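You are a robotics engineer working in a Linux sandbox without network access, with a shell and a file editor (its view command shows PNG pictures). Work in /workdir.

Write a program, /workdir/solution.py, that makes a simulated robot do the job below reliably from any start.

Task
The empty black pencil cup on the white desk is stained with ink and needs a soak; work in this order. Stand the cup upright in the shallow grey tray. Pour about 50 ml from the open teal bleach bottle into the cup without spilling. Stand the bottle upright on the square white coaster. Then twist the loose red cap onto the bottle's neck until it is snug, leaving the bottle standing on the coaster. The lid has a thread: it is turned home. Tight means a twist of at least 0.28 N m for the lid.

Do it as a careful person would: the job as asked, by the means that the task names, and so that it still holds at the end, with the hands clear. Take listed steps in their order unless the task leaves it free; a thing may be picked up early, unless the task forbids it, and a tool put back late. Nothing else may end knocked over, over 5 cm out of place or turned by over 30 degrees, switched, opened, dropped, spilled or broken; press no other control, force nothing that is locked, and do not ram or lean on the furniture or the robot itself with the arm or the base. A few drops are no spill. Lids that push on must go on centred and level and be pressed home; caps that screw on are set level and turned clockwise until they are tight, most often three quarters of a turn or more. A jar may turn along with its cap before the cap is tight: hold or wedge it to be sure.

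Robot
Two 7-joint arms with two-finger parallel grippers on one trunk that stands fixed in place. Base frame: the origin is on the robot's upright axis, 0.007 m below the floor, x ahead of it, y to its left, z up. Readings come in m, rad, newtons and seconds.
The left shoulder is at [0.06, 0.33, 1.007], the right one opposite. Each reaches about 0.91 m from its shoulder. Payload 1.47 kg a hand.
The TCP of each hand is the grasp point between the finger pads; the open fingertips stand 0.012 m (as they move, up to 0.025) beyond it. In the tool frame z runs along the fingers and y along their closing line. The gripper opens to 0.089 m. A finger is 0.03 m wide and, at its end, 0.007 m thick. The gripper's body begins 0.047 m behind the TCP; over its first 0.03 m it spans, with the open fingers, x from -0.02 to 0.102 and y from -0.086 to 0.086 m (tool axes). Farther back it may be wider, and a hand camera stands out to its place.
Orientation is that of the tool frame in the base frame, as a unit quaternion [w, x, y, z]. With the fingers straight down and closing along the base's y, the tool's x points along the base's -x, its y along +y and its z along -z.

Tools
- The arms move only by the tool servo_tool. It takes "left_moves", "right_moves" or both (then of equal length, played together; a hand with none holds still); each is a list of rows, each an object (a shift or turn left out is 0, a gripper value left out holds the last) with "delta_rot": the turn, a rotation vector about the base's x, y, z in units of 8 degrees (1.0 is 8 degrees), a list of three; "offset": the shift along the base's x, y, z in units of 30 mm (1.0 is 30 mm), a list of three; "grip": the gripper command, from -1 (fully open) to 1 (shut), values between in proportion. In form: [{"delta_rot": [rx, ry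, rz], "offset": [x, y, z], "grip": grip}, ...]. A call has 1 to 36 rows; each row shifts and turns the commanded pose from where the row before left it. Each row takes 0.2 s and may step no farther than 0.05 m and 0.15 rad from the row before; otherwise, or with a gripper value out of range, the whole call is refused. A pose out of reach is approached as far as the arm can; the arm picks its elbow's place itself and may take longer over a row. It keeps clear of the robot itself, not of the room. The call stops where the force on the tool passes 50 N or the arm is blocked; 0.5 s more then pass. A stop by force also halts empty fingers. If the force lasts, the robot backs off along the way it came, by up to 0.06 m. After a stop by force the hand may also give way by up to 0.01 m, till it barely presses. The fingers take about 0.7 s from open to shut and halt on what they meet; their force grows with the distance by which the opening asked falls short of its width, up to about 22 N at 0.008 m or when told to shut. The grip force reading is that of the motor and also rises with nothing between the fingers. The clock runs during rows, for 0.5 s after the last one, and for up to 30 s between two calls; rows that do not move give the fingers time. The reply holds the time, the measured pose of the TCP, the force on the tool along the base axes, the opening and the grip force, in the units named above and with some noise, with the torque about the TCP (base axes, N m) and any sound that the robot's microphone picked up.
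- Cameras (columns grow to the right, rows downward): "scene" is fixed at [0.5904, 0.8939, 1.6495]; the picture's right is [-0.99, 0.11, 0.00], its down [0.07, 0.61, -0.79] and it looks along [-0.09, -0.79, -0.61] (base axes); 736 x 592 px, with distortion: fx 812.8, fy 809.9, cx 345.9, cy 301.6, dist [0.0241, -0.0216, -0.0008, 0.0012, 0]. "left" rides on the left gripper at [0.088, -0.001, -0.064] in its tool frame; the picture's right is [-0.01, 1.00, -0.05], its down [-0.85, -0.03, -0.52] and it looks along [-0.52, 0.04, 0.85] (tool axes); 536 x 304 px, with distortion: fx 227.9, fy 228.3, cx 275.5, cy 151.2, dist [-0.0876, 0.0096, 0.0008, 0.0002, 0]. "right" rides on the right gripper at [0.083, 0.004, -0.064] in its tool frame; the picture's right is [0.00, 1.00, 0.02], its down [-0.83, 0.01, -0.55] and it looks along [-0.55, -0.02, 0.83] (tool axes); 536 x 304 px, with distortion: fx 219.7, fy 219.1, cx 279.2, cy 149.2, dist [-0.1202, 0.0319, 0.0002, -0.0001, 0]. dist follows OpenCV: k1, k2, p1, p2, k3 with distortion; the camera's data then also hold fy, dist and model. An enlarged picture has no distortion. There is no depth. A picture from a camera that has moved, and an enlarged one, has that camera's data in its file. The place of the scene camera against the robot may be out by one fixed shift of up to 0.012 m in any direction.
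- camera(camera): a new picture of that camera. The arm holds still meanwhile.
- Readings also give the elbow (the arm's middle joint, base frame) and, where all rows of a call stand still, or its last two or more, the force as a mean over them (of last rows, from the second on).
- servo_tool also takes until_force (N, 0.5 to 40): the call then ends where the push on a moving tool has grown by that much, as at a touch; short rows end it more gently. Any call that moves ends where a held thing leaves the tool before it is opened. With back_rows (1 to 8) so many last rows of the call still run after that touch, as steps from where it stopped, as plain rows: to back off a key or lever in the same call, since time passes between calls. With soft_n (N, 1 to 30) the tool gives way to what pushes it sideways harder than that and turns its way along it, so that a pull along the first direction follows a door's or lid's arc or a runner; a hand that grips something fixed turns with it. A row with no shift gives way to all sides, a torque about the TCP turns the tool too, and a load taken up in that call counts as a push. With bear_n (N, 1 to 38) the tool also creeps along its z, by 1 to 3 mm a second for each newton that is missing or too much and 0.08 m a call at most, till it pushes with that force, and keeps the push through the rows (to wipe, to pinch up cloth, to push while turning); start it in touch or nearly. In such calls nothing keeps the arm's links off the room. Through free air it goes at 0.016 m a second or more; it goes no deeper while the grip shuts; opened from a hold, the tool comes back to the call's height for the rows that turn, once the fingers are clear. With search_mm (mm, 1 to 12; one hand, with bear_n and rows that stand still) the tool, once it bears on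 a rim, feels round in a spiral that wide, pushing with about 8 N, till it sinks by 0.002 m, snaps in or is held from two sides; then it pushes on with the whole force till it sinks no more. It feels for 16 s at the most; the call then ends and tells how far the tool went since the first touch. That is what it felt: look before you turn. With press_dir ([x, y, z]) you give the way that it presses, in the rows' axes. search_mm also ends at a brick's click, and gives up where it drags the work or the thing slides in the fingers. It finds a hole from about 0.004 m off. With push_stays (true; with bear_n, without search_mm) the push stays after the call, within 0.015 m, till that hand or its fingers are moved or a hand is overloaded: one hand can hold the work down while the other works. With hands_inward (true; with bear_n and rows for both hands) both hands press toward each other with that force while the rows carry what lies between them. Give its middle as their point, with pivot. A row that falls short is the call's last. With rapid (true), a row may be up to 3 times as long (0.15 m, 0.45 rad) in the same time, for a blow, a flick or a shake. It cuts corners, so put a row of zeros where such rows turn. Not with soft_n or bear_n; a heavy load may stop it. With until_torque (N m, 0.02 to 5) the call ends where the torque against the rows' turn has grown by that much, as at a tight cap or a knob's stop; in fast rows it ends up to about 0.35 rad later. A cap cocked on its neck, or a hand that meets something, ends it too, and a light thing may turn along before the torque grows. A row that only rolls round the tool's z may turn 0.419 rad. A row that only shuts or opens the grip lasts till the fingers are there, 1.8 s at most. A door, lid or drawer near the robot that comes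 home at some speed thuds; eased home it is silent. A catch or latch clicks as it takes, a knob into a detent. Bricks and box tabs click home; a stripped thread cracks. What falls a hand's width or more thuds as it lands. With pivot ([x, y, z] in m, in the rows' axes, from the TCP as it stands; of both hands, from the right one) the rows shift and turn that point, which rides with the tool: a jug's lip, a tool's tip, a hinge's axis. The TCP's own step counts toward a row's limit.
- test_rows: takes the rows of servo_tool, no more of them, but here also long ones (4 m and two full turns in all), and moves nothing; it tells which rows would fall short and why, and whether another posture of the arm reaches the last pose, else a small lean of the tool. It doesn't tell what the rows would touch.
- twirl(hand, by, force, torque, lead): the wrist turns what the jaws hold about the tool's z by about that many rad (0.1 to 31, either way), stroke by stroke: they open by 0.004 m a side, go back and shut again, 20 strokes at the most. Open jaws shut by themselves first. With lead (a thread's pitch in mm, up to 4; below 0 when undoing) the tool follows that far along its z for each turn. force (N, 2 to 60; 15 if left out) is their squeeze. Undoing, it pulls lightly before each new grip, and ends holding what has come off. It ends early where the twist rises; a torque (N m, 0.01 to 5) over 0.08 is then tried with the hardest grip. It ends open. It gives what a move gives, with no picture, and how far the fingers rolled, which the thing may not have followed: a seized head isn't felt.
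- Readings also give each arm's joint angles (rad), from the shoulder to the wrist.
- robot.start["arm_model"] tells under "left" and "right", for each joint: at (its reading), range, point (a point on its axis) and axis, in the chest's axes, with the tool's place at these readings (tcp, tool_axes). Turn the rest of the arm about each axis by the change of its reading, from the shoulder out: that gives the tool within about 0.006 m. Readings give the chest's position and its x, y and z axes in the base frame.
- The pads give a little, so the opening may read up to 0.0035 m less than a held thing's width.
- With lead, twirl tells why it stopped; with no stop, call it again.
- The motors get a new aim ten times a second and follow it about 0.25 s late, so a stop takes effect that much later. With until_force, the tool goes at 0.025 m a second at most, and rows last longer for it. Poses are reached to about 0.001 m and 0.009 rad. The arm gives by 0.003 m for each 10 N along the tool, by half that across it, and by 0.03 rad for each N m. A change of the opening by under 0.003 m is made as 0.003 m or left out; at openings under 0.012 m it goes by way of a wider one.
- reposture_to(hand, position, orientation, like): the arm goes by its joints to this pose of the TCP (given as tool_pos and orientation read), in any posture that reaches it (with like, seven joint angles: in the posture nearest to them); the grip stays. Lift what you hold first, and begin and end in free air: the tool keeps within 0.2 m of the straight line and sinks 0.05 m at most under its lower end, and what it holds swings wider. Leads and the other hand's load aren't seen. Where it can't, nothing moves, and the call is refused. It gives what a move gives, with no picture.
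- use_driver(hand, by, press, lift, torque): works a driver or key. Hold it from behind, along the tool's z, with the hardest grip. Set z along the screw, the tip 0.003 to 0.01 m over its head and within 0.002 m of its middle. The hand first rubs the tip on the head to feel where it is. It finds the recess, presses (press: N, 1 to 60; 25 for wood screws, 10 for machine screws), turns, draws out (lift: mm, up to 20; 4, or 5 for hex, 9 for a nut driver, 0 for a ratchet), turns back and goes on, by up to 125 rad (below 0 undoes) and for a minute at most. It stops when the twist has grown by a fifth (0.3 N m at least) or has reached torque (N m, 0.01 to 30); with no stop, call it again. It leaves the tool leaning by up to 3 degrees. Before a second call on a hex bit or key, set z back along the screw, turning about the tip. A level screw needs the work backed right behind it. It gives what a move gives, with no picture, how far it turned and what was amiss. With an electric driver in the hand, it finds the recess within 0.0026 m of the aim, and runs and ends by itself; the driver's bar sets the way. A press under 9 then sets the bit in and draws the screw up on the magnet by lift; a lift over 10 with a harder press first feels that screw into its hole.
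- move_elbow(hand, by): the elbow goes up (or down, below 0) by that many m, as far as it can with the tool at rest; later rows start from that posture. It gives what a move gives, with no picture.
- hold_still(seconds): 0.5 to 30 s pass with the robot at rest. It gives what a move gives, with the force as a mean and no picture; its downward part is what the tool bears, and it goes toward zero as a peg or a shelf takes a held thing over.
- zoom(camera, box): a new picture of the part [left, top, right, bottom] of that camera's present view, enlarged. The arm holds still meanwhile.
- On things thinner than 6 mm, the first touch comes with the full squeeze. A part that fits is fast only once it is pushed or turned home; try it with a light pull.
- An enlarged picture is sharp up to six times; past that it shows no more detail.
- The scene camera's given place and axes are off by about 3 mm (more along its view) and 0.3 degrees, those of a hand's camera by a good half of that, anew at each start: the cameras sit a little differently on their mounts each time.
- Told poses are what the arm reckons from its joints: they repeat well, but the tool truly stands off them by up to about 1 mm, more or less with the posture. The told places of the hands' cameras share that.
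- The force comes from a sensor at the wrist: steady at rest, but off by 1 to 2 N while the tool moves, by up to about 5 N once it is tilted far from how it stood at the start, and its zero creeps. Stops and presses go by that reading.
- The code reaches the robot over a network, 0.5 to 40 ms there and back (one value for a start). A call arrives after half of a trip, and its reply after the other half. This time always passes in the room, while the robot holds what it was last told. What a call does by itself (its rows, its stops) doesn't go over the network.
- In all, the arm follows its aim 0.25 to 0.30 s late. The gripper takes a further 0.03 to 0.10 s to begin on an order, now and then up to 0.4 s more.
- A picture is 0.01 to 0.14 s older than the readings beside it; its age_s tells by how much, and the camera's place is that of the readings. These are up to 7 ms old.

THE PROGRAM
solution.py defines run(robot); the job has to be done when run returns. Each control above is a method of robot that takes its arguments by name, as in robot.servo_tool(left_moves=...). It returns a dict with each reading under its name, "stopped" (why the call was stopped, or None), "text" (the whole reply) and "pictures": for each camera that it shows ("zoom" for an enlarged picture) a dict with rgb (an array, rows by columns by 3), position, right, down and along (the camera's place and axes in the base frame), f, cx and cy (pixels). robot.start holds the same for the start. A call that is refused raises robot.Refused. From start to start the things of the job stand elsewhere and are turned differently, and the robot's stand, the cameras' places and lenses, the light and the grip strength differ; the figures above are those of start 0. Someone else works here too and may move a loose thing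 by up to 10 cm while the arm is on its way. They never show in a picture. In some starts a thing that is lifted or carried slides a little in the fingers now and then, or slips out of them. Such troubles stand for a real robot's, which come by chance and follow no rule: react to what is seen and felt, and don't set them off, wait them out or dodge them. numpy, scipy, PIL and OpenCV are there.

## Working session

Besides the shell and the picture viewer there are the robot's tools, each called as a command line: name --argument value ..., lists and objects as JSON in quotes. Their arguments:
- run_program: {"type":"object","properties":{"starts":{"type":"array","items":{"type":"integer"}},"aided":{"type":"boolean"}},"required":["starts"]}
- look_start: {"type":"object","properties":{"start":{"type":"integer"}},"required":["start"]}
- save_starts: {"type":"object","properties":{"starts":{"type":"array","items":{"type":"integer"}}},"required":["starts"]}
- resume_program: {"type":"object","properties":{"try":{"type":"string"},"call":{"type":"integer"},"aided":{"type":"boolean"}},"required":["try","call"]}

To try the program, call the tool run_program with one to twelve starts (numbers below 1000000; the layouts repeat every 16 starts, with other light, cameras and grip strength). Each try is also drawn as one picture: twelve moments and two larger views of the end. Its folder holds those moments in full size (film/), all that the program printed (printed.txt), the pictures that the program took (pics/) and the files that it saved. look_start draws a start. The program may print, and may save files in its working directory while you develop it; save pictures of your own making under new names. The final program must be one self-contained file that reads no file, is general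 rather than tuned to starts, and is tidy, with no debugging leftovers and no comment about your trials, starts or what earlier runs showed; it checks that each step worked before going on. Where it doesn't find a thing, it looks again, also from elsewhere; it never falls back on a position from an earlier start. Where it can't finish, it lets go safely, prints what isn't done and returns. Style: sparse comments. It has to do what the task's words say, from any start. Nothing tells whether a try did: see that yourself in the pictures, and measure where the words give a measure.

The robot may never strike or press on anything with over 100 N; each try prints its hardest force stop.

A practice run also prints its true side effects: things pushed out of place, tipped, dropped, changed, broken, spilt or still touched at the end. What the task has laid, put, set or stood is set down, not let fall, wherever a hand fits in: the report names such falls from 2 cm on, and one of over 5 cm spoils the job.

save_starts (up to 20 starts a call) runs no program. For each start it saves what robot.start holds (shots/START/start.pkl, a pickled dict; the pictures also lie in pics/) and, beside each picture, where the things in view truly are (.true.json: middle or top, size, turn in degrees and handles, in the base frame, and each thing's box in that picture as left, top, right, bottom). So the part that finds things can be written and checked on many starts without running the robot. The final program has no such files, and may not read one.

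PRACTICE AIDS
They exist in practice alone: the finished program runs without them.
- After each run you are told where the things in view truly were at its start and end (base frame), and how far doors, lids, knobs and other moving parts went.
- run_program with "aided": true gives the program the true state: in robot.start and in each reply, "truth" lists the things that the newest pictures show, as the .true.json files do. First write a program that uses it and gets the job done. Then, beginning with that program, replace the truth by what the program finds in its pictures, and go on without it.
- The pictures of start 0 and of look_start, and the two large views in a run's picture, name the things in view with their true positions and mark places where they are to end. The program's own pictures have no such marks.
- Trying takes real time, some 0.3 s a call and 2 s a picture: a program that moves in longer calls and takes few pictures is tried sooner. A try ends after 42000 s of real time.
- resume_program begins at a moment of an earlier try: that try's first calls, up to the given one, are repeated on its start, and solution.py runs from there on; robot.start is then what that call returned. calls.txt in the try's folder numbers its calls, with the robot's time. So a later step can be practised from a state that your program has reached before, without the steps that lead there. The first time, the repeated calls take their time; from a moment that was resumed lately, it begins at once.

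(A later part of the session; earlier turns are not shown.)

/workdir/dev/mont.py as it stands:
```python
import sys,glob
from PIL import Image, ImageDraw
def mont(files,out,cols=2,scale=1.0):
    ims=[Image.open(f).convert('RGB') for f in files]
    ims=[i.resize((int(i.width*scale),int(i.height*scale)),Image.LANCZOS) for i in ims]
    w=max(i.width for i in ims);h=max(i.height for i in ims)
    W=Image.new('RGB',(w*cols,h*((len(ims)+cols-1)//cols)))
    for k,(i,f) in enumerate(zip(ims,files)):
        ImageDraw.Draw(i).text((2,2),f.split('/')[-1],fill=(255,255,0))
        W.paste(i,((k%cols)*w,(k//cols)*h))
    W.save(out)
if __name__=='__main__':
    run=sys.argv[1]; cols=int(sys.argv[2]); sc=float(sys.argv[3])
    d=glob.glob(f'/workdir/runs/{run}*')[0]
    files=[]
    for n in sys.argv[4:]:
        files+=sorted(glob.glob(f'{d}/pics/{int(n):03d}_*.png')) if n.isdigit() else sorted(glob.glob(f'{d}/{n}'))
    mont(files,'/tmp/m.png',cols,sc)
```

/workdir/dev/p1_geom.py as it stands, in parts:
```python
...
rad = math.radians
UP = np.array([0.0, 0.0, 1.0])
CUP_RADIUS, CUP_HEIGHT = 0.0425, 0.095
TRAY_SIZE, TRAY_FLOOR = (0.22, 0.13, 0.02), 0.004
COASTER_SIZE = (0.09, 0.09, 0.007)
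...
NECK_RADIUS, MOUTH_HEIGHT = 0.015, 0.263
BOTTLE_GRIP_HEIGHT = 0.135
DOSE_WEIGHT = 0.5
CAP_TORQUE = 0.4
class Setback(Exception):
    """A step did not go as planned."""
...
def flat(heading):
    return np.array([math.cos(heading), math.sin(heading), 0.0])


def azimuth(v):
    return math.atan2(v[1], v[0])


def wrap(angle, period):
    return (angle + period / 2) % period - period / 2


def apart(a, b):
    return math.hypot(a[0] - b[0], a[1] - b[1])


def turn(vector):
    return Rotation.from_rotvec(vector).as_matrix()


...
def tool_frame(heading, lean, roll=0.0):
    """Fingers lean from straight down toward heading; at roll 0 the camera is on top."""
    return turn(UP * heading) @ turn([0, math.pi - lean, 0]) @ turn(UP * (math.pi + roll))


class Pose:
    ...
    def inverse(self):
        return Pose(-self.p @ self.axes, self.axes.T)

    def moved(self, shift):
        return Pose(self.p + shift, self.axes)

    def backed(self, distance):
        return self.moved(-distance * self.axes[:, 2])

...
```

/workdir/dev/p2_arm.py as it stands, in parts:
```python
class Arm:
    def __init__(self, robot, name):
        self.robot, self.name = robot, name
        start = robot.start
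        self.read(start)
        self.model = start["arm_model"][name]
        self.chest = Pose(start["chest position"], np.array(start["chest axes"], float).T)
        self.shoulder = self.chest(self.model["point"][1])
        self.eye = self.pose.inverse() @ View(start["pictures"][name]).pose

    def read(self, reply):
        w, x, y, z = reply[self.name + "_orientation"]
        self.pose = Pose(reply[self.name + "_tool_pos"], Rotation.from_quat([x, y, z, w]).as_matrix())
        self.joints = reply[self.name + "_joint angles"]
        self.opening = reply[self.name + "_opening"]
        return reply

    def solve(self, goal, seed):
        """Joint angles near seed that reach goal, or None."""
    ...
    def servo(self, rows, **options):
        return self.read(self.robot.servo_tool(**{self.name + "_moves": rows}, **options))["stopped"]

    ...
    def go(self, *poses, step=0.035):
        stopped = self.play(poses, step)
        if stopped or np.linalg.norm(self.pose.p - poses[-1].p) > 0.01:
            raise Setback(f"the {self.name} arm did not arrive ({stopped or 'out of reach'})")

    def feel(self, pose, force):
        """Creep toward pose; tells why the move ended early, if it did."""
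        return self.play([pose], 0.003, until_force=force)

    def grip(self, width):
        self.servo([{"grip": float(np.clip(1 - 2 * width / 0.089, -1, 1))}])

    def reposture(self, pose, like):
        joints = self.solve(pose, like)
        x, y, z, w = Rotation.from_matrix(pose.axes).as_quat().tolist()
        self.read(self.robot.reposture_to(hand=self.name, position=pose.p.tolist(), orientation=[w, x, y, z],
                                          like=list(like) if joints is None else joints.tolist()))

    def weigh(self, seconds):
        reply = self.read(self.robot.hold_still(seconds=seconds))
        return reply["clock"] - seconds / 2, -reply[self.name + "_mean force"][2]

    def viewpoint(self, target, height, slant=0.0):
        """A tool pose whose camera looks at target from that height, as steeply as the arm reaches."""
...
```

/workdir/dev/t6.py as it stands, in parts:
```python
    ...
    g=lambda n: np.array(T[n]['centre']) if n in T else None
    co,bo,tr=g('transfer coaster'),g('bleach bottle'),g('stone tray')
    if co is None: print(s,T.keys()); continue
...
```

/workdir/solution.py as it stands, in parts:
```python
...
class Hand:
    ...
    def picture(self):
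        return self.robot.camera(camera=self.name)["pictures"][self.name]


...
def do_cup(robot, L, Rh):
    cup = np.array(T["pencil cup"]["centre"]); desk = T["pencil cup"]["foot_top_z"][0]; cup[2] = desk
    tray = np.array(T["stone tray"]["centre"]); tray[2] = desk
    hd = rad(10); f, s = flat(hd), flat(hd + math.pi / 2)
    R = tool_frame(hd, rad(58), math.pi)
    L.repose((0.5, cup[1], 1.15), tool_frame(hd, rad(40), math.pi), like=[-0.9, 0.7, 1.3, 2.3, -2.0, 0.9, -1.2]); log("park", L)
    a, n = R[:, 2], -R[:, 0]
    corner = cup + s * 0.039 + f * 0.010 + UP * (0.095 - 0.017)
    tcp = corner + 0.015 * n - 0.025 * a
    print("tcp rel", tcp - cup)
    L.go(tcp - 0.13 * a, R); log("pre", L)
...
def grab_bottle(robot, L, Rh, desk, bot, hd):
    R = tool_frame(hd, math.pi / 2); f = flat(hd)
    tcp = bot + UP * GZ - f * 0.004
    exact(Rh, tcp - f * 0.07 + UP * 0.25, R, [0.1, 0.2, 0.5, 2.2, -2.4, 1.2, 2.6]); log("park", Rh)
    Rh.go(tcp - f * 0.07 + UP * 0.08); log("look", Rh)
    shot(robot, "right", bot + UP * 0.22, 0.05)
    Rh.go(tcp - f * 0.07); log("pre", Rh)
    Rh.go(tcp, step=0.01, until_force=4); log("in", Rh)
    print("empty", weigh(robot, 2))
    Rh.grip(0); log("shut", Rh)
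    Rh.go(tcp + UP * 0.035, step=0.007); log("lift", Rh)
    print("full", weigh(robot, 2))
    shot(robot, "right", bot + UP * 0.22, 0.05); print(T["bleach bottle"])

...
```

```bash
cd /workdir/dev; cat > p3_view.py <<'EOF'


class View:
    def __init__(self, picture):
        self.rgb = np.asarray(picture["rgb"])
        axes = np.array([picture["right"], picture["down"], picture["along"]], float).T
        self.pose = Pose(picture["position"], Rotation.from_matrix(axes).as_matrix())
        self.focal = np.array([picture["f"], picture.get("fy") or picture["f"]], float)
        self.centre = np.array([picture["cx"], picture["cy"]], float)
        self.dist = np.zeros(5) if picture.get("dist") is None else picture["dist"]
        self.size = np.array(self.rgb.shape[1::-1])

    def project(self, points):
        x, y, z = np.moveaxis((np.asarray(points) - self.pose.p) @ self.pose.axes, -1, 0)
        x, y = x / np.maximum(z, 1e-3), y / np.maximum(z, 1e-3)
        k1, k2, p1, p2, k3 = self.dist
        r2 = np.minimum(x * x + y * y, 3.0)
        radial = 1 + r2 * (k1 + r2 * (k2 + r2 * k3))
        bent = [x * radial + 2 * p1 * x * y + p2 * (r2 + 2 * x * x), y * radial + 2 * p2 * x * y + p1 * (r2 + 2 * y * y)]
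        return np.stack(bent, -1) * self.focal + self.centre
EOF
cat > p5_job.py <<'EOF'


RIGHT_POSTURE = (0.0, 0.0, 0.0, 1.8, 0.0, 1.3, 0.0)
CUP_POSTURE = (-0.9, 0.7, 1.3, 2.3, -2.0, 0.9, -1.2)
BOTTLE_POSTURE = (0.3, 0.3, 0.5, 2.2, -2.2, 1.06, -0.7)
CUP_HEADING = rad(12)
CARRY = 0.035


def cup_grasp(cup):
    """Pinch the cup's left wall with a low hand, to pass under the lamp."""
    axes = tool_frame(CUP_HEADING, rad(58), math.pi)
    corner = cup.p + flat(CUP_HEADING + math.pi / 2) * 0.039 + flat(CUP_HEADING) * 0.01 + UP * (CUP_HEIGHT - 0.019)
    return Pose(corner - axes @ (0.015, 0, 0.025), axes)


def cap_grasp(cap, heading, lean):
    axes = tool_frame(heading, lean)
    tips = cap.p + UP * (0.005 + 0.015 * math.sin(lean)) + flat(heading) * 0.003
    return Pose(tips, axes).backed(0.023)


class Job:
    def __init__(self, robot):
        self.robot = robot
        self.left, self.right = Arm(robot, "left"), Arm(robot, "right")
        self.eyes = Eyes(robot)
        self.poured = 0.0

    def watch(self, target, slant=0.0):
        self.right.go(self.right.viewpoint(target, self.eyes.desk + 0.5, slant))

    def survey(self):
        self.right.reposture(Pose((0.52, -0.3, 1.17), tool_frame(0.1, rad(30))), RIGHT_POSTURE)
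        for shape in (TRAY, BOTTLE, COASTER, CAP):
            self.eyes.find("right", shape)
        self.watch(np.array([0.62, -0.05, self.eyes.desk]))
        self.tray = self.eyes.find("right", TRAY)
        self.bottle = self.eyes.find("right", BOTTLE)
        self.coaster = self.eyes.find("right", COASTER)
        self.cap = self.eyes.find("right", CAP)
        self.eyes.find("right", CUP)

    def approach(self, arm, camera, shape, place, grasp_at, stops):
        """Close in by stages with a look at each, and begin anew where the thing has moved."""
        stage = 0
        for _ in range(8):
            arm.go(grasp_at(place).backed(stops[stage]))
            seen = self.eyes.find(camera, shape, place)
            stage = stage + 1 if seen and apart(seen.p, place.p) < 0.012 else 0
            if stage == 0:
                arm.go(grasp_at(place).backed(stops[0]))
            if not seen:
                break
            place = seen
            if stage == len(stops):
                arm.go(grasp_at(place).backed(stops[-1] - 0.005))
                if arm.feel(grasp_at(place), 5):
                    arm.go(grasp_at(place).backed(stops[0]))
                    raise Setback(f"the hand met something on its way to the {shape.name}")
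                return place
        raise Setback(f"lost sight of the {shape.name}")

    def take_cup(self):
        left = self.left
        left.reposture(Pose((0.48, 0.22, 1.15), tool_frame(CUP_HEADING, rad(35), math.pi)), CUP_POSTURE)
        cup = self.eyes.find("left", CUP)
        left.grip(0.022)
        cup = self.approach(left, "left", CUP, cup, cup_grasp, (0.13, 0.055))
        left.grip(0)
        left.load = left.pose.inverse() @ cup
        note("cup grip", left.opening)
        left.go(left.pose.moved(UP * 0.01), left.pose.moved(UP * (CARRY + 0.005) - flat(0.1) * 0.06), step=0.012)

    def place_cup(self):
        left = self.left
        self.take_cup()
        for _ in range(3):
            left.go(left.pose.moved(self.tray.p + UP * CARRY - (left.pose @ left.load).p), step=0.02)
            self.tray = self.eyes.find("right", TRAY, self.tray)
            cup = self.eyes.track("left", CUP, left.pose @ left.load, left.pose)
            left.load = left.pose.inverse() @ cup
            if apart(cup.p, self.tray.p) < 0.005:
                break
        left.feel(left.pose.moved(-UP * (CARRY + 0.01)), 3)
        note("cup down", (left.pose @ left.load).p - self.tray.p)
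        left.grip(0.022)
        out = left.pose.backed(0.06).moved(UP * 0.012)
        left.go(out, step=0.015)
        left.go(out.moved((-0.04, 0, 0.06)))
        self.cup = self.eyes.find("left", CUP, cup, TRAY_FLOOR)
        left.go(Pose((0.44, 0.33, 1.1), left.pose.axes))
        self.cup = self.eyes.find("right", CUP, cup, TRAY_FLOOR)
        self.tray = self.eyes.find("right", TRAY, self.tray)

    def side_heading(self, place):
        return azimuth(place - self.left.shoulder) + rad(25)

    def bottle_grasp(self, bottle):
        wanted = self.side_heading(bottle.p)
        heading = wanted + np.clip(wrap(bottle.yaw - wanted, math.pi), rad(-10), rad(14))
        return Pose(bottle.p + UP * BOTTLE_GRIP_HEIGHT, tool_frame(heading, math.pi / 2, math.pi)).backed(0.004)

    def turn_bottle(self):
        """Swivel the bottle by its neck until its narrow side faces the left hand."""
        right = self.right
        for _ in range(4):
            self.watch(self.bottle.p)
            self.bottle = self.eyes.find("right", BOTTLE, self.bottle)
            swivel = wrap(self.side_heading(self.bottle.p) - self.bottle.yaw, math.pi)
            note("swivel", math.degrees(swivel))
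            if rad(-12) < swivel < rad(8):
                return
            axes = tool_frame(azimuth(self.bottle.p - right.shoulder) - swivel / 2, 0)
            right.grip(0.07)
            self.approach(right, "right", BOTTLE, self.bottle, lambda b: Pose(b.p + UP * 0.252, axes), (0.09, 0.05))
            right.grip(0)
            note("neck grip", right.opening)
            right.go(Pose(right.pose.p, turn(UP * swivel) @ axes))
            right.grip(0.07)
            right.go(right.pose.backed(0.08))

    def take_bottle(self):
        left = self.left
        self.turn_bottle()
        left.reposture(Pose((0.46, 0.3, 1.1), tool_frame(rad(10), math.pi / 2, math.pi)), BOTTLE_POSTURE)
        note("q", left.joints)
        bottle = self.approach(left, "right", BOTTLE, self.bottle, self.bottle_grasp, (0.14, 0.07))
        _, empty = left.weigh(1)
        left.grip(0)
        left.load = left.pose.inverse() @ bottle
        self.rest = left.pose.moved(UP * CARRY)
        left.go(self.rest, step=0.008)
        self.weight = left.weigh(1)[1] - empty
        note("bottle grip", left.opening, self.weight, left.joints)
        self.watch(bottle.p + UP * 0.15, rad(35))
        left.load = left.pose.inverse() @ self.eyes.track("right", BOTTLE, left.pose @ left.load, left.pose)

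    def pour_pose(self, tilt):
        heading = self.side_heading(self.cup.p - (0, 0.14, 0))
        ahead, across = flat(heading), flat(heading + math.pi / 2)
        swing = turn(-ahead * tilt)
        axes = swing @ tool_frame(heading, math.pi / 2, math.pi)
        cos, sin = math.cos(tilt), math.sin(tilt)
        height = max(CUP_HEIGHT + 0.012 + 0.045 * cos,
                     CARRY + MOUTH_HEIGHT * cos + 0.02 * sin,
                     CARRY + (MOUTH_HEIGHT - BOTTLE_GRIP_HEIGHT) * cos + 0.066 * sin)
        lip = self.cup.p + UP * height - across * (0.013 + 0.125 * max(0.0, 1 - tilt / rad(50)) ** 1.5)
        return Pose(lip - swing @ across * NECK_RADIUS - axes @ self.left.load(UP * MOUTH_HEIGHT), axes)

    def tip(self, start, end):
        tilts = np.linspace(start, end, math.ceil(abs(end - start) / rad(5)) + 1)[1:]
        self.left.go(*map(self.pour_pose, tilts))

    def pour(self):
        left = self.left
        self.take_bottle()
        self.watch(self.cup.p + (0, -0.06, 0.1), rad(10))
        self.cup = self.eyes.find("right", CUP, self.cup, TRAY_FLOOR)
        left.go(self.pour_pose(0), step=0.015)
        tilt = rad(76)
        self.tip(0, tilt)
        left.load = left.pose.inverse() @ self.eyes.track("right", BOTTLE, left.pose @ left.load, left.pose)
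        self.cup = self.eyes.find("right", CUP, self.cup, TRAY_FLOOR)
        note("q pour", left.joints)
        rate, last = 0.0, 0.0
        while tilt < rad(110):
            tilt += rad(1.5)
            left.go(self.pour_pose(tilt))
            log = [left.weigh(0.5) for _ in range(6)]
            while True:
                t, w = np.array(log).T
                rate = -np.polyfit(t[-8:], w[-8:], 1)[0]
                curve = np.polyfit(t - t[0], w, 1 if len(t) < 14 else 2)
                gone = np.polyval(curve, -0.6) - np.polyval(curve, t[-1] - t[0] + 0.6)
                if rate < 0.012 or self.poured + gone > DOSE_WEIGHT - rate * 0.4:
                    break
                log.append(left.weigh(0.5))
            POUR.append((tilt, log))
            if gone > 0.04 or self.poured:
                self.poured += gone + (0 if self.poured else max(last, 0))
                note("pour", round(math.degrees(tilt), 1), len(log), round(gone, 3), round(rate, 3))
            last = gone
            if self.poured > DOSE_WEIGHT - 0.03:
                break
        self.tip(tilt, 0)
        left.go(self.rest, step=0.015)
        note("poured", self.poured)
        self.eyes.find("right", CUP, self.cup, TRAY_FLOOR)
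        self.watch(self.cup.p + UP * 0.05, rad(32))
        self.eyes.find("right", CUP, self.cup, TRAY_FLOOR)

    def take_cap(self):
        right = self.right
        self.watch(self.coaster.p)
        self.coaster = self.eyes.find("right", COASTER, self.coaster)
        cap = self.eyes.find("right", CAP, self.cap)
        right.grip(0.052)
        grasp_at = lambda c: cap_grasp(c, rad(25), rad(22))
        right.go(grasp_at(cap).backed(0.3))
        cap = self.approach(right, "right", CAP, cap, grasp_at, (0.14, 0.05))
        right.grip(0)
        note("cap grip", right.opening, right.joints)
        right.load = right.pose.inverse() @ cap
        right.go(right.pose.backed(0.04), step=0.01)
        right.load = right.pose.inverse() @ self.eyes.track("right", CAP, right.pose @ right.load, right.pose)
        right.go(right.pose.backed(0.3), step=0.025)

    def stand_bottle(self):
        left = self.left
        self.take_cap()
        self.watch(self.coaster.p)
        self.coaster = self.eyes.find("right", COASTER, self.coaster)
        left.load = left.pose.inverse() @ self.eyes.track("right", BOTTLE, left.pose @ left.load, left.pose)
        axes = tool_frame(self.side_heading(self.coaster.p), math.pi / 2, math.pi)
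        goal = Pose(self.coaster.p + UP * COASTER_SIZE[2] - axes @ left.load.p, axes)
        left.go(goal.moved(UP * 0.025), step=0.015)
        left.feel(goal.moved(-UP * 0.012), 5)
        note("bottle down", left.pose.p - goal.p)
        left.grip(0.089)
        self.watch(self.coaster.p, rad(25))
        self.eyes.find("right", COASTER, self.coaster)
        self.bottle = self.eyes.find("right", BOTTLE, left.pose @ left.load, COASTER_SIZE[2])

    def close_bottle(self):
        left, right = self.left, self.right
        left.grip(0)
        axes = tool_frame(azimuth(self.bottle.p - right.shoulder), rad(22))
        over = lambda: Pose(self.bottle(UP * MOUTH_HEIGHT) - axes @ right.load.p, axes)
        right.go(over().moved(UP * 0.03 - flat(azimuth(axes[:, 2])) * 0.04))
        self.bottle = self.eyes.find("right", BOTTLE, self.bottle, COASTER_SIZE[2])
        self.eyes.track("right", NECK, self.bottle, None)
        right.load = right.pose.inverse() @ self.eyes.track("right", CAP, right.pose @ right.load, right.pose)
        right.go(over().moved(UP * 0.02), over().moved(UP * 0.008), step=0.015)
        right.feel(over().moved(-UP * 0.03), 4)
        sunk = over().p[2] - right.pose.p[2]
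        note("cap sunk", sunk)
        if sunk < 0.014:
            note(right.servo([{}] * 3, bear_n=6, search_mm=6, press_dir=[0, 0, -1]), over().p - right.pose.p)
        cap = right.pose @ right.load
        right.grip(0.055)
        right.go(Pose(cap.p + UP * 0.029, tool_frame(azimuth(axes[:, 2]), 0)))
        self.eyes.track("right", CAP, cap, None)
        for _ in range(4):
            reply = right.read(self.robot.twirl(hand="right", by=7, force=20, torque=CAP_TORQUE, lead=3.5))
            note("twirl", reply["stopped"], reply["fingers rolled"])
            if reply["stopped"]:
                break
        self.eyes.track("right", CAP, cap, None)
        right.go(right.pose.backed(0.04))
        self.eyes.track("right", CAP, cap, None)
        left.grip(0.089)
        left.go(left.pose.backed(0.12), step=0.02)
        self.watch(self.bottle.p + UP * 0.13, rad(35))
        self.eyes.find("right", BOTTLE, self.bottle, COASTER_SIZE[2])
        self.eyes.find("left", COASTER, self.coaster)


def run(robot):
    job = Job(robot)
    try:
        job.survey()
        job.place_cup()
        job.pour()
        job.stand_bottle()
        job.close_bottle()
    except (Setback, robot.Refused) as error:
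        print("FAILED", error)
    finally:
        dump()
EOF
cat > aid_eyes.py <<'EOF'

import pickle
np.set_printoptions(precision=4, suppress=True, linewidth=200)
LOG = open("log.txt", "w"); DATA = []; POUR = []; TRUTH = {}
def note(*a): print(*a, file=LOG, flush=True)
def dump(): pickle.dump({"data": DATA, "pour": POUR}, open("data.pkl", "wb"))
class Sh:
    def __init__(self, name, key, size, z0=0): self.name, self.key, self.size, self.z0 = name, key, size, z0
CUP = Sh("cup", "pencil cup", (.085, .085, .095)); TRAY = Sh("tray", "stone tray", TRAY_SIZE); BOTTLE = Sh("bottle", "bleach bottle", (.088, .07, .263))
COASTER = Sh("coaster", "transfer coaster", COASTER_SIZE); CAP = Sh("cap", "lid", (.036, .036, .028)); NECK = Sh("neck", "bleach bottle", (.03, .03, .263), .22)
def pack(p):
    p = dict(p); p["rgb"] = cv2.imencode(".png", p["rgb"])[1]; return p
def watch_truth(r):
    for t in r.get("truth") or []:
        o = TRUTH.get(t["name"])
        if o and (np.linalg.norm(np.subtract(o["centre"], t["centre"])) > 0.003 or abs(o["tilt"] - t["tilt"]) > 2):
            note("   moved", r["clock"], t["name"], t["centre"], t["yaw"], t["tilt"])
        TRUTH[t["name"]] = t
class Eyes:
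    def __init__(self, robot):
        self.robot = robot; watch_truth(robot.start)
        self.desk = TRUTH["stone tray"]["foot_top_z"][0]
    def shoot(self, camera, shape, kind, guess, tool):
        r = self.robot.camera(camera=camera); watch_truth(r)
        wide = r["pictures"][camera]; view = View(wide)
        t = TRUTH[shape.key]
        axes = turn(UP * rad(t["yaw"])) if tool is None else guess.axes
        pose = Pose(np.array(t["centre"]) - axes[:, 2] * shape.size[2] / 2, axes)
        a, b, h = shape.size; m = 0.015
        px = view.project(pose([(x * (a / 2 + m), y * (b / 2 + m), z) for x in (-1, 1) for y in (-1, 1) for z in (shape.z0, h)]))
        box = np.r_[np.clip(px.min(0), 0, view.size), np.clip(px.max(0), 0, view.size)].astype(int).tolist()
        try: z = pack(self.robot.zoom(camera=camera, box=box)["pictures"]["zoom"])
        except self.robot.Refused as e: z = None; note("zoom refused", box, e)
        DATA.append(dict(kind=kind, camera=camera, shape=shape.name, wide=pack(wide), zoom=z, truth=dict(TRUTH), seen=[x["name"] for x in r["truth"]], clock=r["clock"],
                         guess=guess and (guess.p, guess.axes), tool=tool and (tool.p, tool.axes), pose=(pose.p, pose.axes),
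                         arms={k: v for k, v in r.items() if k.endswith(("_pos", "_orientation", "_opening"))}))
        if tool is not None: note("track", shape.name, (pose.p - guess.p) @ tool.axes, t["yaw"], t["tilt"], round(math.degrees(guess.yaw)), round(math.degrees(guess.tilt)))
        return pose
    def find(self, camera, shape, near=None, lift=0.0): return self.shoot(camera, shape, "find", near, None)
    def track(self, camera, shape, guess, tool): return self.shoot(camera, shape, "track", guess, tool)
EOF
cat p1_geom.py p2_arm.py p3_view.py aid_eyes.py p5_job.py > ../solution.py; python3 -c "import ast;ast.parse(open('../solution.py').read())"; python3 - <<'EOF'
import pickle,os
os.chdir('/tmp')
exec(open('/workdir/solution.py').read())
class R: start=pickle.load(open('/workdir/shots/1/start.pkl','rb'))
L,Rr=Arm(R,'left'),Arm(R,'right'); print(L.shoulder,Rr.shoulder,L.eye.p)
print(L.solve(Pose((0.48, 0.22, 1.15), tool_frame(CUP_HEADING, rad(35), math.pi)), CUP_POSTURE))
print(L.solve(Pose((0.46, 0.3, 1.1), tool_frame(rad(10), math.pi / 2, math.pi)), BOTTLE_POSTURE))
print(L.solve(Pose((0.46, 0.15, 1.05), tool_frame(rad(0), math.pi / 2, math.pi)), BOTTLE_POSTURE))
print(L.solve(Pose((0.4, -0.06, .885), tool_frame(rad(-17), math.pi / 2, math.pi)), BOTTLE_POSTURE))
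q=Rr.solve(Pose((0.52, -0.3, 1.17), tool_frame(0.1, rad(30))), RIGHT_POSTURE); print(q); Rr.joints=q
for t,s in (((.62,-.05,.75),0),((.6,.16,.85),10),((.69,-.19,.75),0),((.54,-.11,.9),35),((.6,.22,.8),32)):
    p=Rr.viewpoint(np.array(t),1.25,rad(s)); print(p.p,180-math.degrees(p.tilt),Rr.solve(p,q))
EOF
```

```text
[0.0599 0.33   1.0071] [ 0.0601 -0.33    1.0071] [ 0.0915 -0.0024 -0.0686]
[-1.6959  0.7518  2.4858  2.159  -0.9873  1.3574 -1.9708]
[ 0.0742 -0.8746  0.1035  2.8671 -2.4448  0.5019 -0.5493]
[ 0.2549 -0.5612  0.4431  2.8056 -2.2063  0.8028 -0.4717]
[ 0.5593  0.4245  0.6483  2.5323 -2.3111  1.585  -0.3617]
[ 0.0326 -0.4346  0.0177  2.0827  0.0387  0.9705 -0.0624]
[ 0.5785 -0.0635  1.1507] 26.691691468727413 [ 0.1515  0.0162  0.3599  1.667  -0.1239  1.0064  0.182 ]
[0.5247 0.1004 1.1447] 36.57737620403577 [ 0.2356  0.0936  0.564   1.7001 -0.2299  0.7419  0.2651]
[ 0.6464 -0.193   1.1507] 26.691691468727413 [ 0.0637  0.0852  0.2095  1.5855 -0.1386  1.0206  0.1884]
[ 0.3341 -0.1972  1.1439] 61.435462571603196 [ 0.2827 -1.4666  0.1999  2.9435  0.2289  0.5886 -0.0014]
[0.4096 0.0353 1.1429] 58.447732303089396 [ 0.4218 -0.5011  0.4087  2.4921  0.3027  0.1044 -0.0683]
```

```bash
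cd /workdir/dev; python3 - <<'EOF'
s=open('p5_job.py').read()
s=s.replace("Pose((0.48, 0.22, 1.15), tool_frame(CUP_HEADING, rad(35), math.pi))","Pose((0.5, 0.24, 1.15), tool_frame(CUP_HEADING, rad(40), math.pi))")
s=s.replace("Pose((0.46, 0.3, 1.1), tool_frame(rad(10), math.pi / 2, math.pi))","Pose((0.52, 0.22, 1.14), tool_frame(rad(10), math.pi / 2, math.pi))")
s=s.replace("Pose((0.44, 0.33, 1.1), left.pose.axes)","Pose((0.5, 0.33, 1.14), left.pose.axes)")
s=s.replace("self.eyes.desk + 0.5, slant","self.eyes.desk + 0.5 - 0.2 * slant ** 2, slant")
s=s.replace("""        note("q", left.joints)
""","""        note("q", left.joints)
        left.go(self.bottle_grasp(self.bottle).backed(0.14).moved((0, 0.1, 0.06)))
""")
s=s.replace('note("cup grip", left.opening)','note("cup grip", left.opening, left.joints)')
open('p5_job.py','w').write(s)
EOF
cat p1_geom.py p2_arm.py p3_view.py aid_eyes.py p5_job.py > ../solution.py
```

```text
(no output)
```

run_program --starts '[3]' --aided true

```text
start 3: the program crashed; ended at 3 s after 3 calls; force stops 0; side effects: none; picture: runs/012_start3/film.png
truly, at the start (base frame, m): pencil cup middle [0.82, 0.165, 0.791], turned -84.0 degrees; stone tray middle [0.648, 0.145, 0.753], turned -85.0 degrees; bleach bottle middle [0.605, -0.073, 0.874], turned -142.0 degrees; transfer coaster middle [0.656, -0.195, 0.746], turned 163.0 degrees
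truly, at the end (base frame, m): pencil cup middle [0.82, 0.165, 0.791], turned -84.0 degrees; stone tray middle [0.648, 0.145, 0.753], turned -85.0 degrees; bleach bottle middle [0.605, -0.073, 0.874], turned -142.0 degrees; transfer coaster middle [0.656, -0.195, 0.746], turned 163.0 degrees
Traceback (most recent call last):
  File "solution.py", line 498, in run
    job.survey()
    ~~~~~~~~~~^^
  File "solution.py", line 271, in survey
    self.eyes.find("right", shape)
    ~~~~~~~~~~~~~~^^^^^^^^^^^^^^^^
  File "solution.py", line 234, in find
    def find(self, camera, shape, near=None, lift=0.0): return self.shoot(camera, shape, "find", near, None)
                                                               ~~~~~~~~~~^^^^^^^^^^^^^^^^^^^^^^^^^^^^^^^^^^^
  File "solution.py", line 229, in shoot
    DATA.append(dict(kind=kind, camera=camera, shape=shape.name, wide=pack(wide), zoom=z, truth=dict(TRUTH), seen=[x["name"] for x in r["truth"]], clock=r["clock"],
                                                                                                                                                         ~^^^^^^^^^
KeyError: 'clock'
```

```bash
cd /workdir/dev; sed -i 's/r\["clock"\]/len(DATA)/g' aid_eyes.py; cat p1_geom.py p2_arm.py p3_view.py aid_eyes.py p5_job.py > ../solution.py
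```

```text
(no output)
```

run_program --starts '[3]' --aided true

```text
start 3: the program crashed; ended at 3 s after 8 calls; force stops 0; side effects: none; picture: runs/013_start3/film.png
truly, at the start (base frame, m): pencil cup middle [0.82, 0.165, 0.791], turned -84.0 degrees; stone tray middle [0.648, 0.145, 0.753], turned -85.0 degrees; bleach bottle middle [0.605, -0.073, 0.874], turned -142.0 degrees; transfer coaster middle [0.656, -0.195, 0.746], turned 163.0 degrees
truly, at the end (base frame, m): pencil cup middle [0.82, 0.165, 0.791], turned -84.0 degrees; stone tray middle [0.648, 0.145, 0.753], turned -85.0 degrees; bleach bottle middle [0.605, -0.073, 0.874], turned -142.0 degrees; transfer coaster middle [0.656, -0.195, 0.746], turned 163.0 degrees
Traceback (most recent call last):
  File "solution.py", line 498, in run
    job.survey()
    ~~~~~~~~~~^^
  File "solution.py", line 271, in survey
    self.eyes.find("right", shape)
    ~~~~~~~~~~~~~~^^^^^^^^^^^^^^^^
  File "solution.py", line 234, in find
    def find(self, camera, shape, near=None, lift=0.0): return self.shoot(camera, shape, "find", near, None)
                                                               ~~~~~~~~~~^^^^^^^^^^^^^^^^^^^^^^^^^^^^^^^^^^^
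  File "solution.py", line 221, in shoot
    t = TRUTH[shape.key]
        ~~~~~^^^^^^^^^^^
KeyError: 'lid'
```

```bash
cd /workdir/runs; cat $(ls -d * | tail -1)/log.txt | cut -c1-200
```

```text
(no output)
```

```bash
cd /workdir/dev; python3 - <<'EOF'
import pickle
d=pickle.load(open('../runs/013_start3/data.pkl','rb'))
for e in d['data']: print(e['seen'])
EOF
ls ../runs/013_start3/pics | tr '\n' ' '; grep -l "'lid'" ../runs/*/printed.txt; python3 mont.py 013 2 1.3 'pics/*_zoom.png' 'pics/00[1-2]_right.png'
```

```text
['pencil cup', 'stone tray', 'bleach bottle', 'transfer coaster']
['pencil cup', 'stone tray', 'bleach bottle', 'transfer coaster']
['pencil cup', 'stone tray', 'bleach bottle', 'transfer coaster']
000_left.json 000_left.png 000_right.json 000_right.png 000_scene.json 000_scene.png 002_right.json 002_right.png 003_zoom.json 003_zoom.png 004_right.json 004_right.png 005_zoom.json 005_zoom.png 006_right.json 006_right.png 007_zoom.json 007_zoom.png 008_right.json 008_right.png ../runs/008_start1/printed.txt
../runs/009_start1/printed.txt
../runs/010_start1/printed.txt
../runs/011_start1/printed.txt
../runs/013_start3/printed.txt
```

View /tmp/m.png

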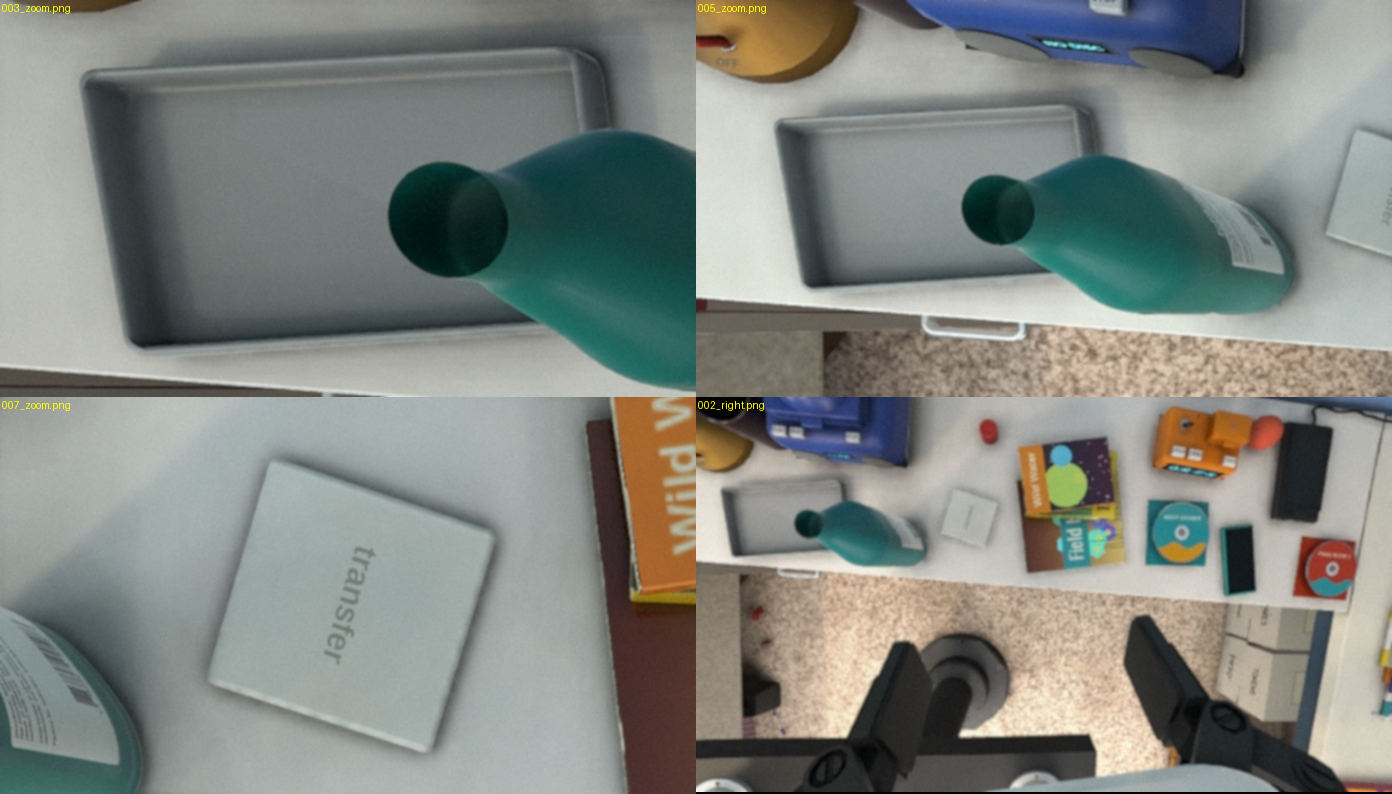

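```bash
cd /workdir/dev; python3 - <<'EOF'
s=open('aid_eyes.py').read()
s=s.replace("""        t = TRUTH[shape.key]
""","""        t = TRUTH.get(shape.key)
        if t is None or (shape is CAP and tool is None and kind == "find" and "lid" not in [x["name"] for x in r["truth"]]):
            g = np.stack(np.meshgrid(np.arange(.55, .92, .002), np.arange(-.42, .1, .002), [self.desk + .018], indexing="ij"), -1)[:, :, 0]
            px = view.project(g).astype(np.float32); o = np.log(cv2.remap(view.rgb, px[..., 0], px[..., 1], 1).astype(np.float32) + 8)
            m = (o[..., 0] - o[..., 1] > .6).astype(np.float32); sc = cv2.blur(m, (13, 13)) - 1.5 * cv2.blur(m, (35, 35))
            t = {"centre": g[np.unravel_index(sc.argmax(), sc.shape)] - UP * .004, "yaw": 0}; note("blob", t["centre"])
""")
open('aid_eyes.py','w').write(s)
s=open('p5_job.py').read()
s=s.replace("Pose((0.52, -0.3, 1.17), tool_frame(0.1, rad(30)))","Pose((0.56, -0.3, 1.16), tool_frame(0.1, rad(36)))")
s=s.replace("self.watch(np.array([0.62, -0.05, self.eyes.desk]))","self.watch(np.array([0.68, -0.03, self.eyes.desk]), rad(5))")
open('p5_job.py','w').write(s)
EOF
cat p1_geom.py p2_arm.py p3_view.py aid_eyes.py p5_job.py > ../solution.py
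```

```text
(no output)
```

run_program --starts '[3]' --aided true

```text
start 3: the program crashed; ended at 6 s after 13 calls; force stops 0; side effects: none; picture: runs/014_start3/film.png
truly, at the start (base frame, m): pencil cup middle [0.82, 0.165, 0.791], turned -84.0 degrees; stone tray middle [0.648, 0.145, 0.753], turned -85.0 degrees; bleach bottle middle [0.605, -0.073, 0.874], turned -142.0 degrees; transfer coaster middle [0.656, -0.195, 0.746], turned 163.0 degrees
truly, at the end (base frame, m): pencil cup middle [0.82, 0.165, 0.791], turned -84.0 degrees; stone tray middle [0.648, 0.145, 0.753], turned -85.0 degrees; bleach bottle middle [0.605, -0.073, 0.874], turned -142.0 degrees; transfer coaster middle [0.656, -0.195, 0.746], turned 163.0 degrees; cd player stop button middle [0.757, -0.038, 0.846], slid to -0.0 (shut 0.0, open 0.003); cd player skip button middle [0.763, 0.046, 0.846], slid to -0.0 (shut 0.0, open 0.003); cd player play button middle [0.765, 0.072, 0.846], slid to -0.0 (shut 0.0, open 0.003); cd player lid middle [0.843, 0.006, 0.873], turned to -0.0 degrees (shut 0.0, open 85.0); cd player middle [0.83, 0.007, 0.799], turned -94.0 degrees; desk lamp middle [0.803, 0.235, 0.903], turned -94.0 degrees
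truly, parts that move: cd player stop button slides from 0 (shut) to 3 (open) mm: -0 at the start, -0 to -0 on the way, -0 at the end; cd player skip button slides from 0 (shut) to 3 (open) mm: -0 at the start, -0 to -0 on the way, -0 at the end; cd player play button slides from 0 (shut) to 3 (open) mm: -0 at the start, -0 to -0 on the way, -0 at the end; cd player lid turns from 0 (shut) to 85 (open) degrees: -0 at the start, -0 to -0 on the way, -0 at the end
Traceback (most recent call last):
  File "solution.py", line 503, in run
    job.survey()
    ~~~~~~~~~~^^
  File "solution.py", line 279, in survey
    self.bottle = self.eyes.find("right", BOTTLE)
                  ~~~~~~~~~~~~~~^^^^^^^^^^^^^^^^^
  File "solution.py", line 239, in find
    def find(self, camera, shape, near=None, lift=0.0): return self.shoot(camera, shape, "find", near, None)
                                                               ~~~~~~~~~~^^^^^^^^^^^^^^^^^^^^^^^^^^^^^^^^^^^
  File "solution.py", line 219, in shoot
    r = self.robot.camera(camera=camera); watch_truth(r)
                                          ~~~~~~~~~~~^^^
  File "solution.py", line 211, in watch_truth
    if o and (np.linalg.norm(np.subtract(o["centre"], t["centre"])) > 0.003 or abs(o["tilt"] - t["tilt"]) > 2):
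                                                                                   ~^^^^^^^^
KeyError: 'tilt'
```

```bash
cd /workdir/runs; cat $(ls -d * | tail -1)/log.txt | cut -c1-200
```

```text
   moved 0 book [0.651, -0.395, 0.747] -83.0 0
   moved 0 book [0.721, -0.389, 0.761] -91.0 0
   moved 1 book [0.73, -0.378, 0.777] -81.0 0
   moved 1 book [0.651, -0.395, 0.747] -83.0 0
   moved 1 book [0.721, -0.389, 0.761] -91.0 0
   moved 2 book [0.73, -0.378, 0.777] -81.0 0
   moved 2 book [0.651, -0.395, 0.747] -83.0 0
   moved 2 book [0.721, -0.389, 0.761] -91.0 0
   moved 3 book [0.73, -0.378, 0.777] -81.0 0
   moved 3 book [0.651, -0.395, 0.747] -83.0 0
   moved 3 book [0.721, -0.389, 0.761] -91.0 0
blob [ 0.812 -0.234  0.757]
```

```bash
cd /workdir/dev; python3 - <<'EOF'
s=open('aid_eyes.py').read()
s=s.replace("""        o = TRUTH.get(t["name"])
""","""        t = dict(t); t.setdefault("tilt", 0); t.setdefault("yaw", 0)
        if "centre" not in t: continue
        if t["name"] not in ("pencil cup", "stone tray", "bleach bottle", "transfer coaster", "lid"): t["name"] += " %.2f %.2f" % tuple(t["centre"][1:])
        o = TRUTH.get(t["name"])
""")
open('aid_eyes.py','w').write(s)
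EOF
cat p1_geom.py p2_arm.py p3_view.py aid_eyes.py p5_job.py > ../solution.py
```

```text
(no output)
```

run_program --starts '[3]' --aided true

```text
start 3: the program ran to its end; ended at 198 s after 213 calls; force stops 0; side effects: bleach bottle is still touched; picture: runs/015_start3/film.png
truly, at the start (base frame, m): pencil cup middle [0.82, 0.165, 0.791], turned -84.0 degrees; stone tray middle [0.648, 0.145, 0.753], turned -85.0 degrees; bleach bottle middle [0.605, -0.073, 0.874], turned -142.0 degrees; transfer coaster middle [0.656, -0.195, 0.746], turned 163.0 degrees
truly, at the end (base frame, m): pencil cup middle [0.647, 0.145, 0.795], turned -85.0 degrees; stone tray middle [0.648, 0.145, 0.753], turned -85.0 degrees; bleach bottle middle [0.667, -0.087, 0.875], turned 168.0 degrees; transfer coaster middle [0.656, -0.195, 0.746], turned 163.0 degrees; cd player stop button middle [0.757, -0.038, 0.846], slid to -0.0 (shut 0.0, open 0.003); cd player skip button middle [0.763, 0.046, 0.846], slid to -0.0 (shut 0.0, open 0.003); cd player play button middle [0.765, 0.072, 0.846], slid to -0.0 (shut 0.0, open 0.003); cd player lid middle [0.843, 0.006, 0.873], turned to -0.0 degrees (shut 0.0, open 85.0); cd player middle [0.83, 0.007, 0.799], turned -94.0 degrees; lid middle [0.814, -0.234, 0.757], turned -86.0 degrees; book middle [0.73, -0.378, 0.777], turned -81.0 degrees; book middle [0.651, -0.395, 0.747], turned -83.0 degrees; book middle [0.721, -0.389, 0.761], turned -91.0 degrees; desk lamp middle [0.803, 0.235, 0.903], turned -94.0 degrees; desk drawer middle [0.715, 0.193, 0.631], slid to 0.0 (shut 0.0, open 0.3); desk lamp power switch middle [0.752, 0.284, 0.777], turned to -0.0 degrees (shut 0.0, open 50.0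)
truly, parts that move: cd player stop button slides from 0 (shut) to 3 (open) mm: -0 at the start, -0 to -0 on the way, -0 at the end; cd player skip button slides from 0 (shut) to 3 (open) mm: -0 at the start, -0 to -0 on the way, -0 at the end; cd player play button slides from 0 (shut) to 3 (open) mm: -0 at the start, -0 to -0 on the way, -0 at the end; cd player lid turns from 0 (shut) to 85 (open) degrees: -0 at the start, -0 to -0 on the way, -0 at the end; desk lamp power switch turns from 0 (shut) to 50 (open) degrees: -0 at the start, -0 to -0 on the way, -0 at the end; desk drawer slides from 0 (shut) to 300 (open) mm: 0 at the start, 0 to 0 on the way, 0 at the end; soap dispenser pump slides from 0 (shut) to 13 (open) mm: -0 at the start, -0 to -0 on the way, -0 at the end; shampoo pump bottle pump slides from 0 (shut) to 13 (open) mm: -0 at the start, -0 to -0 on the way, -0 at the end
FAILED the right arm did not arrive (out of reach)
```

```bash
cd /workdir/runs; cat $(ls -d * | tail -1)/log.txt | cut -c1-200
```

```text
blob [ 0.812 -0.234  0.757]
blob [ 0.81  -0.234  0.757]
cup grip 0.0092 [-0.415, 1.037, 0.895, 1.538, -2.21, 0.796, -1.311]
   moved 12 pencil cup [0.647, 0.145, 0.825] -85.0 0
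track cup [ 0.0002  0.0001 -0.001 ] -85.0 0 -84 0
cup down [-0.0011 -0.0004  0.0047]
   moved 14 pencil cup [0.647, 0.145, 0.795] -85.0 0
swivel -49.48787509727591
neck grip 0.0309
swivel 1.5980201994004077
q [0.105, -0.572, 0.281, 2.59, -2.149, 0.63, -0.717]
bottle grip 0.0 0.38 [0.37, 0.588, 0.471, 2.066, -2.585, 1.241, -0.497]
   moved 23 bleach bottle [0.667, -0.086, 0.874] 167.0 0
track bottle [ 0.0345 -0.0005  0.0651] 167.0 0 167 0
track bottle [ 0.0784 -0.035   0.0362] 167.0 0 176 76
q pour [0.164, 0.567, 0.586, 2.353, -2.56, 1.484, 0.908]
pour 77.5 6 0.051 0.008
pour 79.0 6 0.021 0.003
pour 80.5 9 0.115 0.012
pour 82.0 11 0.146 0.01
pour 83.5 6 -0.074 -0.012
pour 85.0 6 -0.051 -0.008
pour 86.5 6 -0.085 -0.014
pour 88.0 6 -0.002 -0.0
pour 89.5 14 0.167 0.008
pour 91.0 6 0.027 0.004
pour 92.5 10 0.129 0.011
pour 94.0 6 0.115 0.019
poured 0.5584206095118196
```

```bash
cd /workdir/dev; python3 - <<'EOF'
import pickle,numpy as np
np.set_printoptions(precision=2,suppress=True,linewidth=200)
d=pickle.load(open('../runs/015_start3/data.pkl','rb'))
res=[]
for th,log in d['pour']:
    t,w=np.array(log).T; print(round(np.degrees(th),1),t[0].round(1),np.diff(t).mean().round(2),w); res+=list(np.diff(w)/2**.5)
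print(np.std(res))
for i,e in enumerate(d['data']): print(i,e['shape'],e['camera'],e['arms'].keys() if i==0 else '',end='; ')
EOF
tail -12 ../runs/015_start3/calls.txt; python3 mont.py 015 1 1 film.png
```

```text
77.5 84.2 1.0 [0.45 0.49 0.47 0.46 0.43 0.43]
79.0 91.0 1.0 [0.18 0.19 0.21 0.2  0.17 0.17]
80.5 97.8 1.0 [0.5  0.48 0.47 0.45 0.45 0.43 0.41 0.41 0.4 ]
82.0 107.6 1.0 [0.33 0.32 0.3  0.3  0.27 0.23 0.2  0.22 0.23 0.21 0.22]
83.5 119.2 1.0 [0.02 0.03 0.03 0.06 0.06 0.08]
85.0 126.0 1.0 [0.34 0.37 0.39 0.37 0.39 0.39]
86.5 132.8 1.0 [0.34 0.37 0.37 0.36 0.4  0.42]
88.0 139.6 1.0 [0.37 0.37 0.38 0.36 0.38 0.37]
89.5 146.2 1.01 [0.44 0.43 0.42 0.4  0.37 0.38 0.37 0.35 0.32 0.31 0.29 0.3  0.3  0.32]
91.0 161.0 1.0 [0.37 0.34 0.33 0.32 0.36 0.33]
92.5 167.8 1.01 [0.47 0.47 0.44 0.44 0.42 0.39 0.39 0.36 0.37 0.38]
94.0 178.6 1.0 [0.33 0.32 0.3  0.3  0.27 0.23]
0.013829316685939329
0 tray right dict_keys([]); 1 bottle right ; 2 coaster right ; 3 cap right ; 4 tray right ; 5 bottle right ; 6 coaster right ; 7 cap right ; 8 cup right ; 9 cup left ; 10 cup left ; 11 cup left ; 12 tray right ; 13 cup left ; 14 cup left ; 15 cup right ; 16 tray right ; 17 bottle right ; 18 bottle right ; 19 bottle right ; 20 bottle right ; 21 bottle right ; 22 bottle right ; 23 bottle right ; 24 cup right ; 25 bottle right ; 26 cup right ; 27 cup right ; 28 cup right ; 29 coaster right ; 30 cap right ; 202 191.0 s camera
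203 191.1 s zoom
204 193.1 s servo_tool
205 193.1 s camera
206 193.1 s zoom
207 195.6 s servo_tool
208 195.6 s camera
209 195.6 s zoom
210 195.6 s camera
211 195.6 s zoom
212 196.6 s servo_tool
213 197.6 s servo_tool
```

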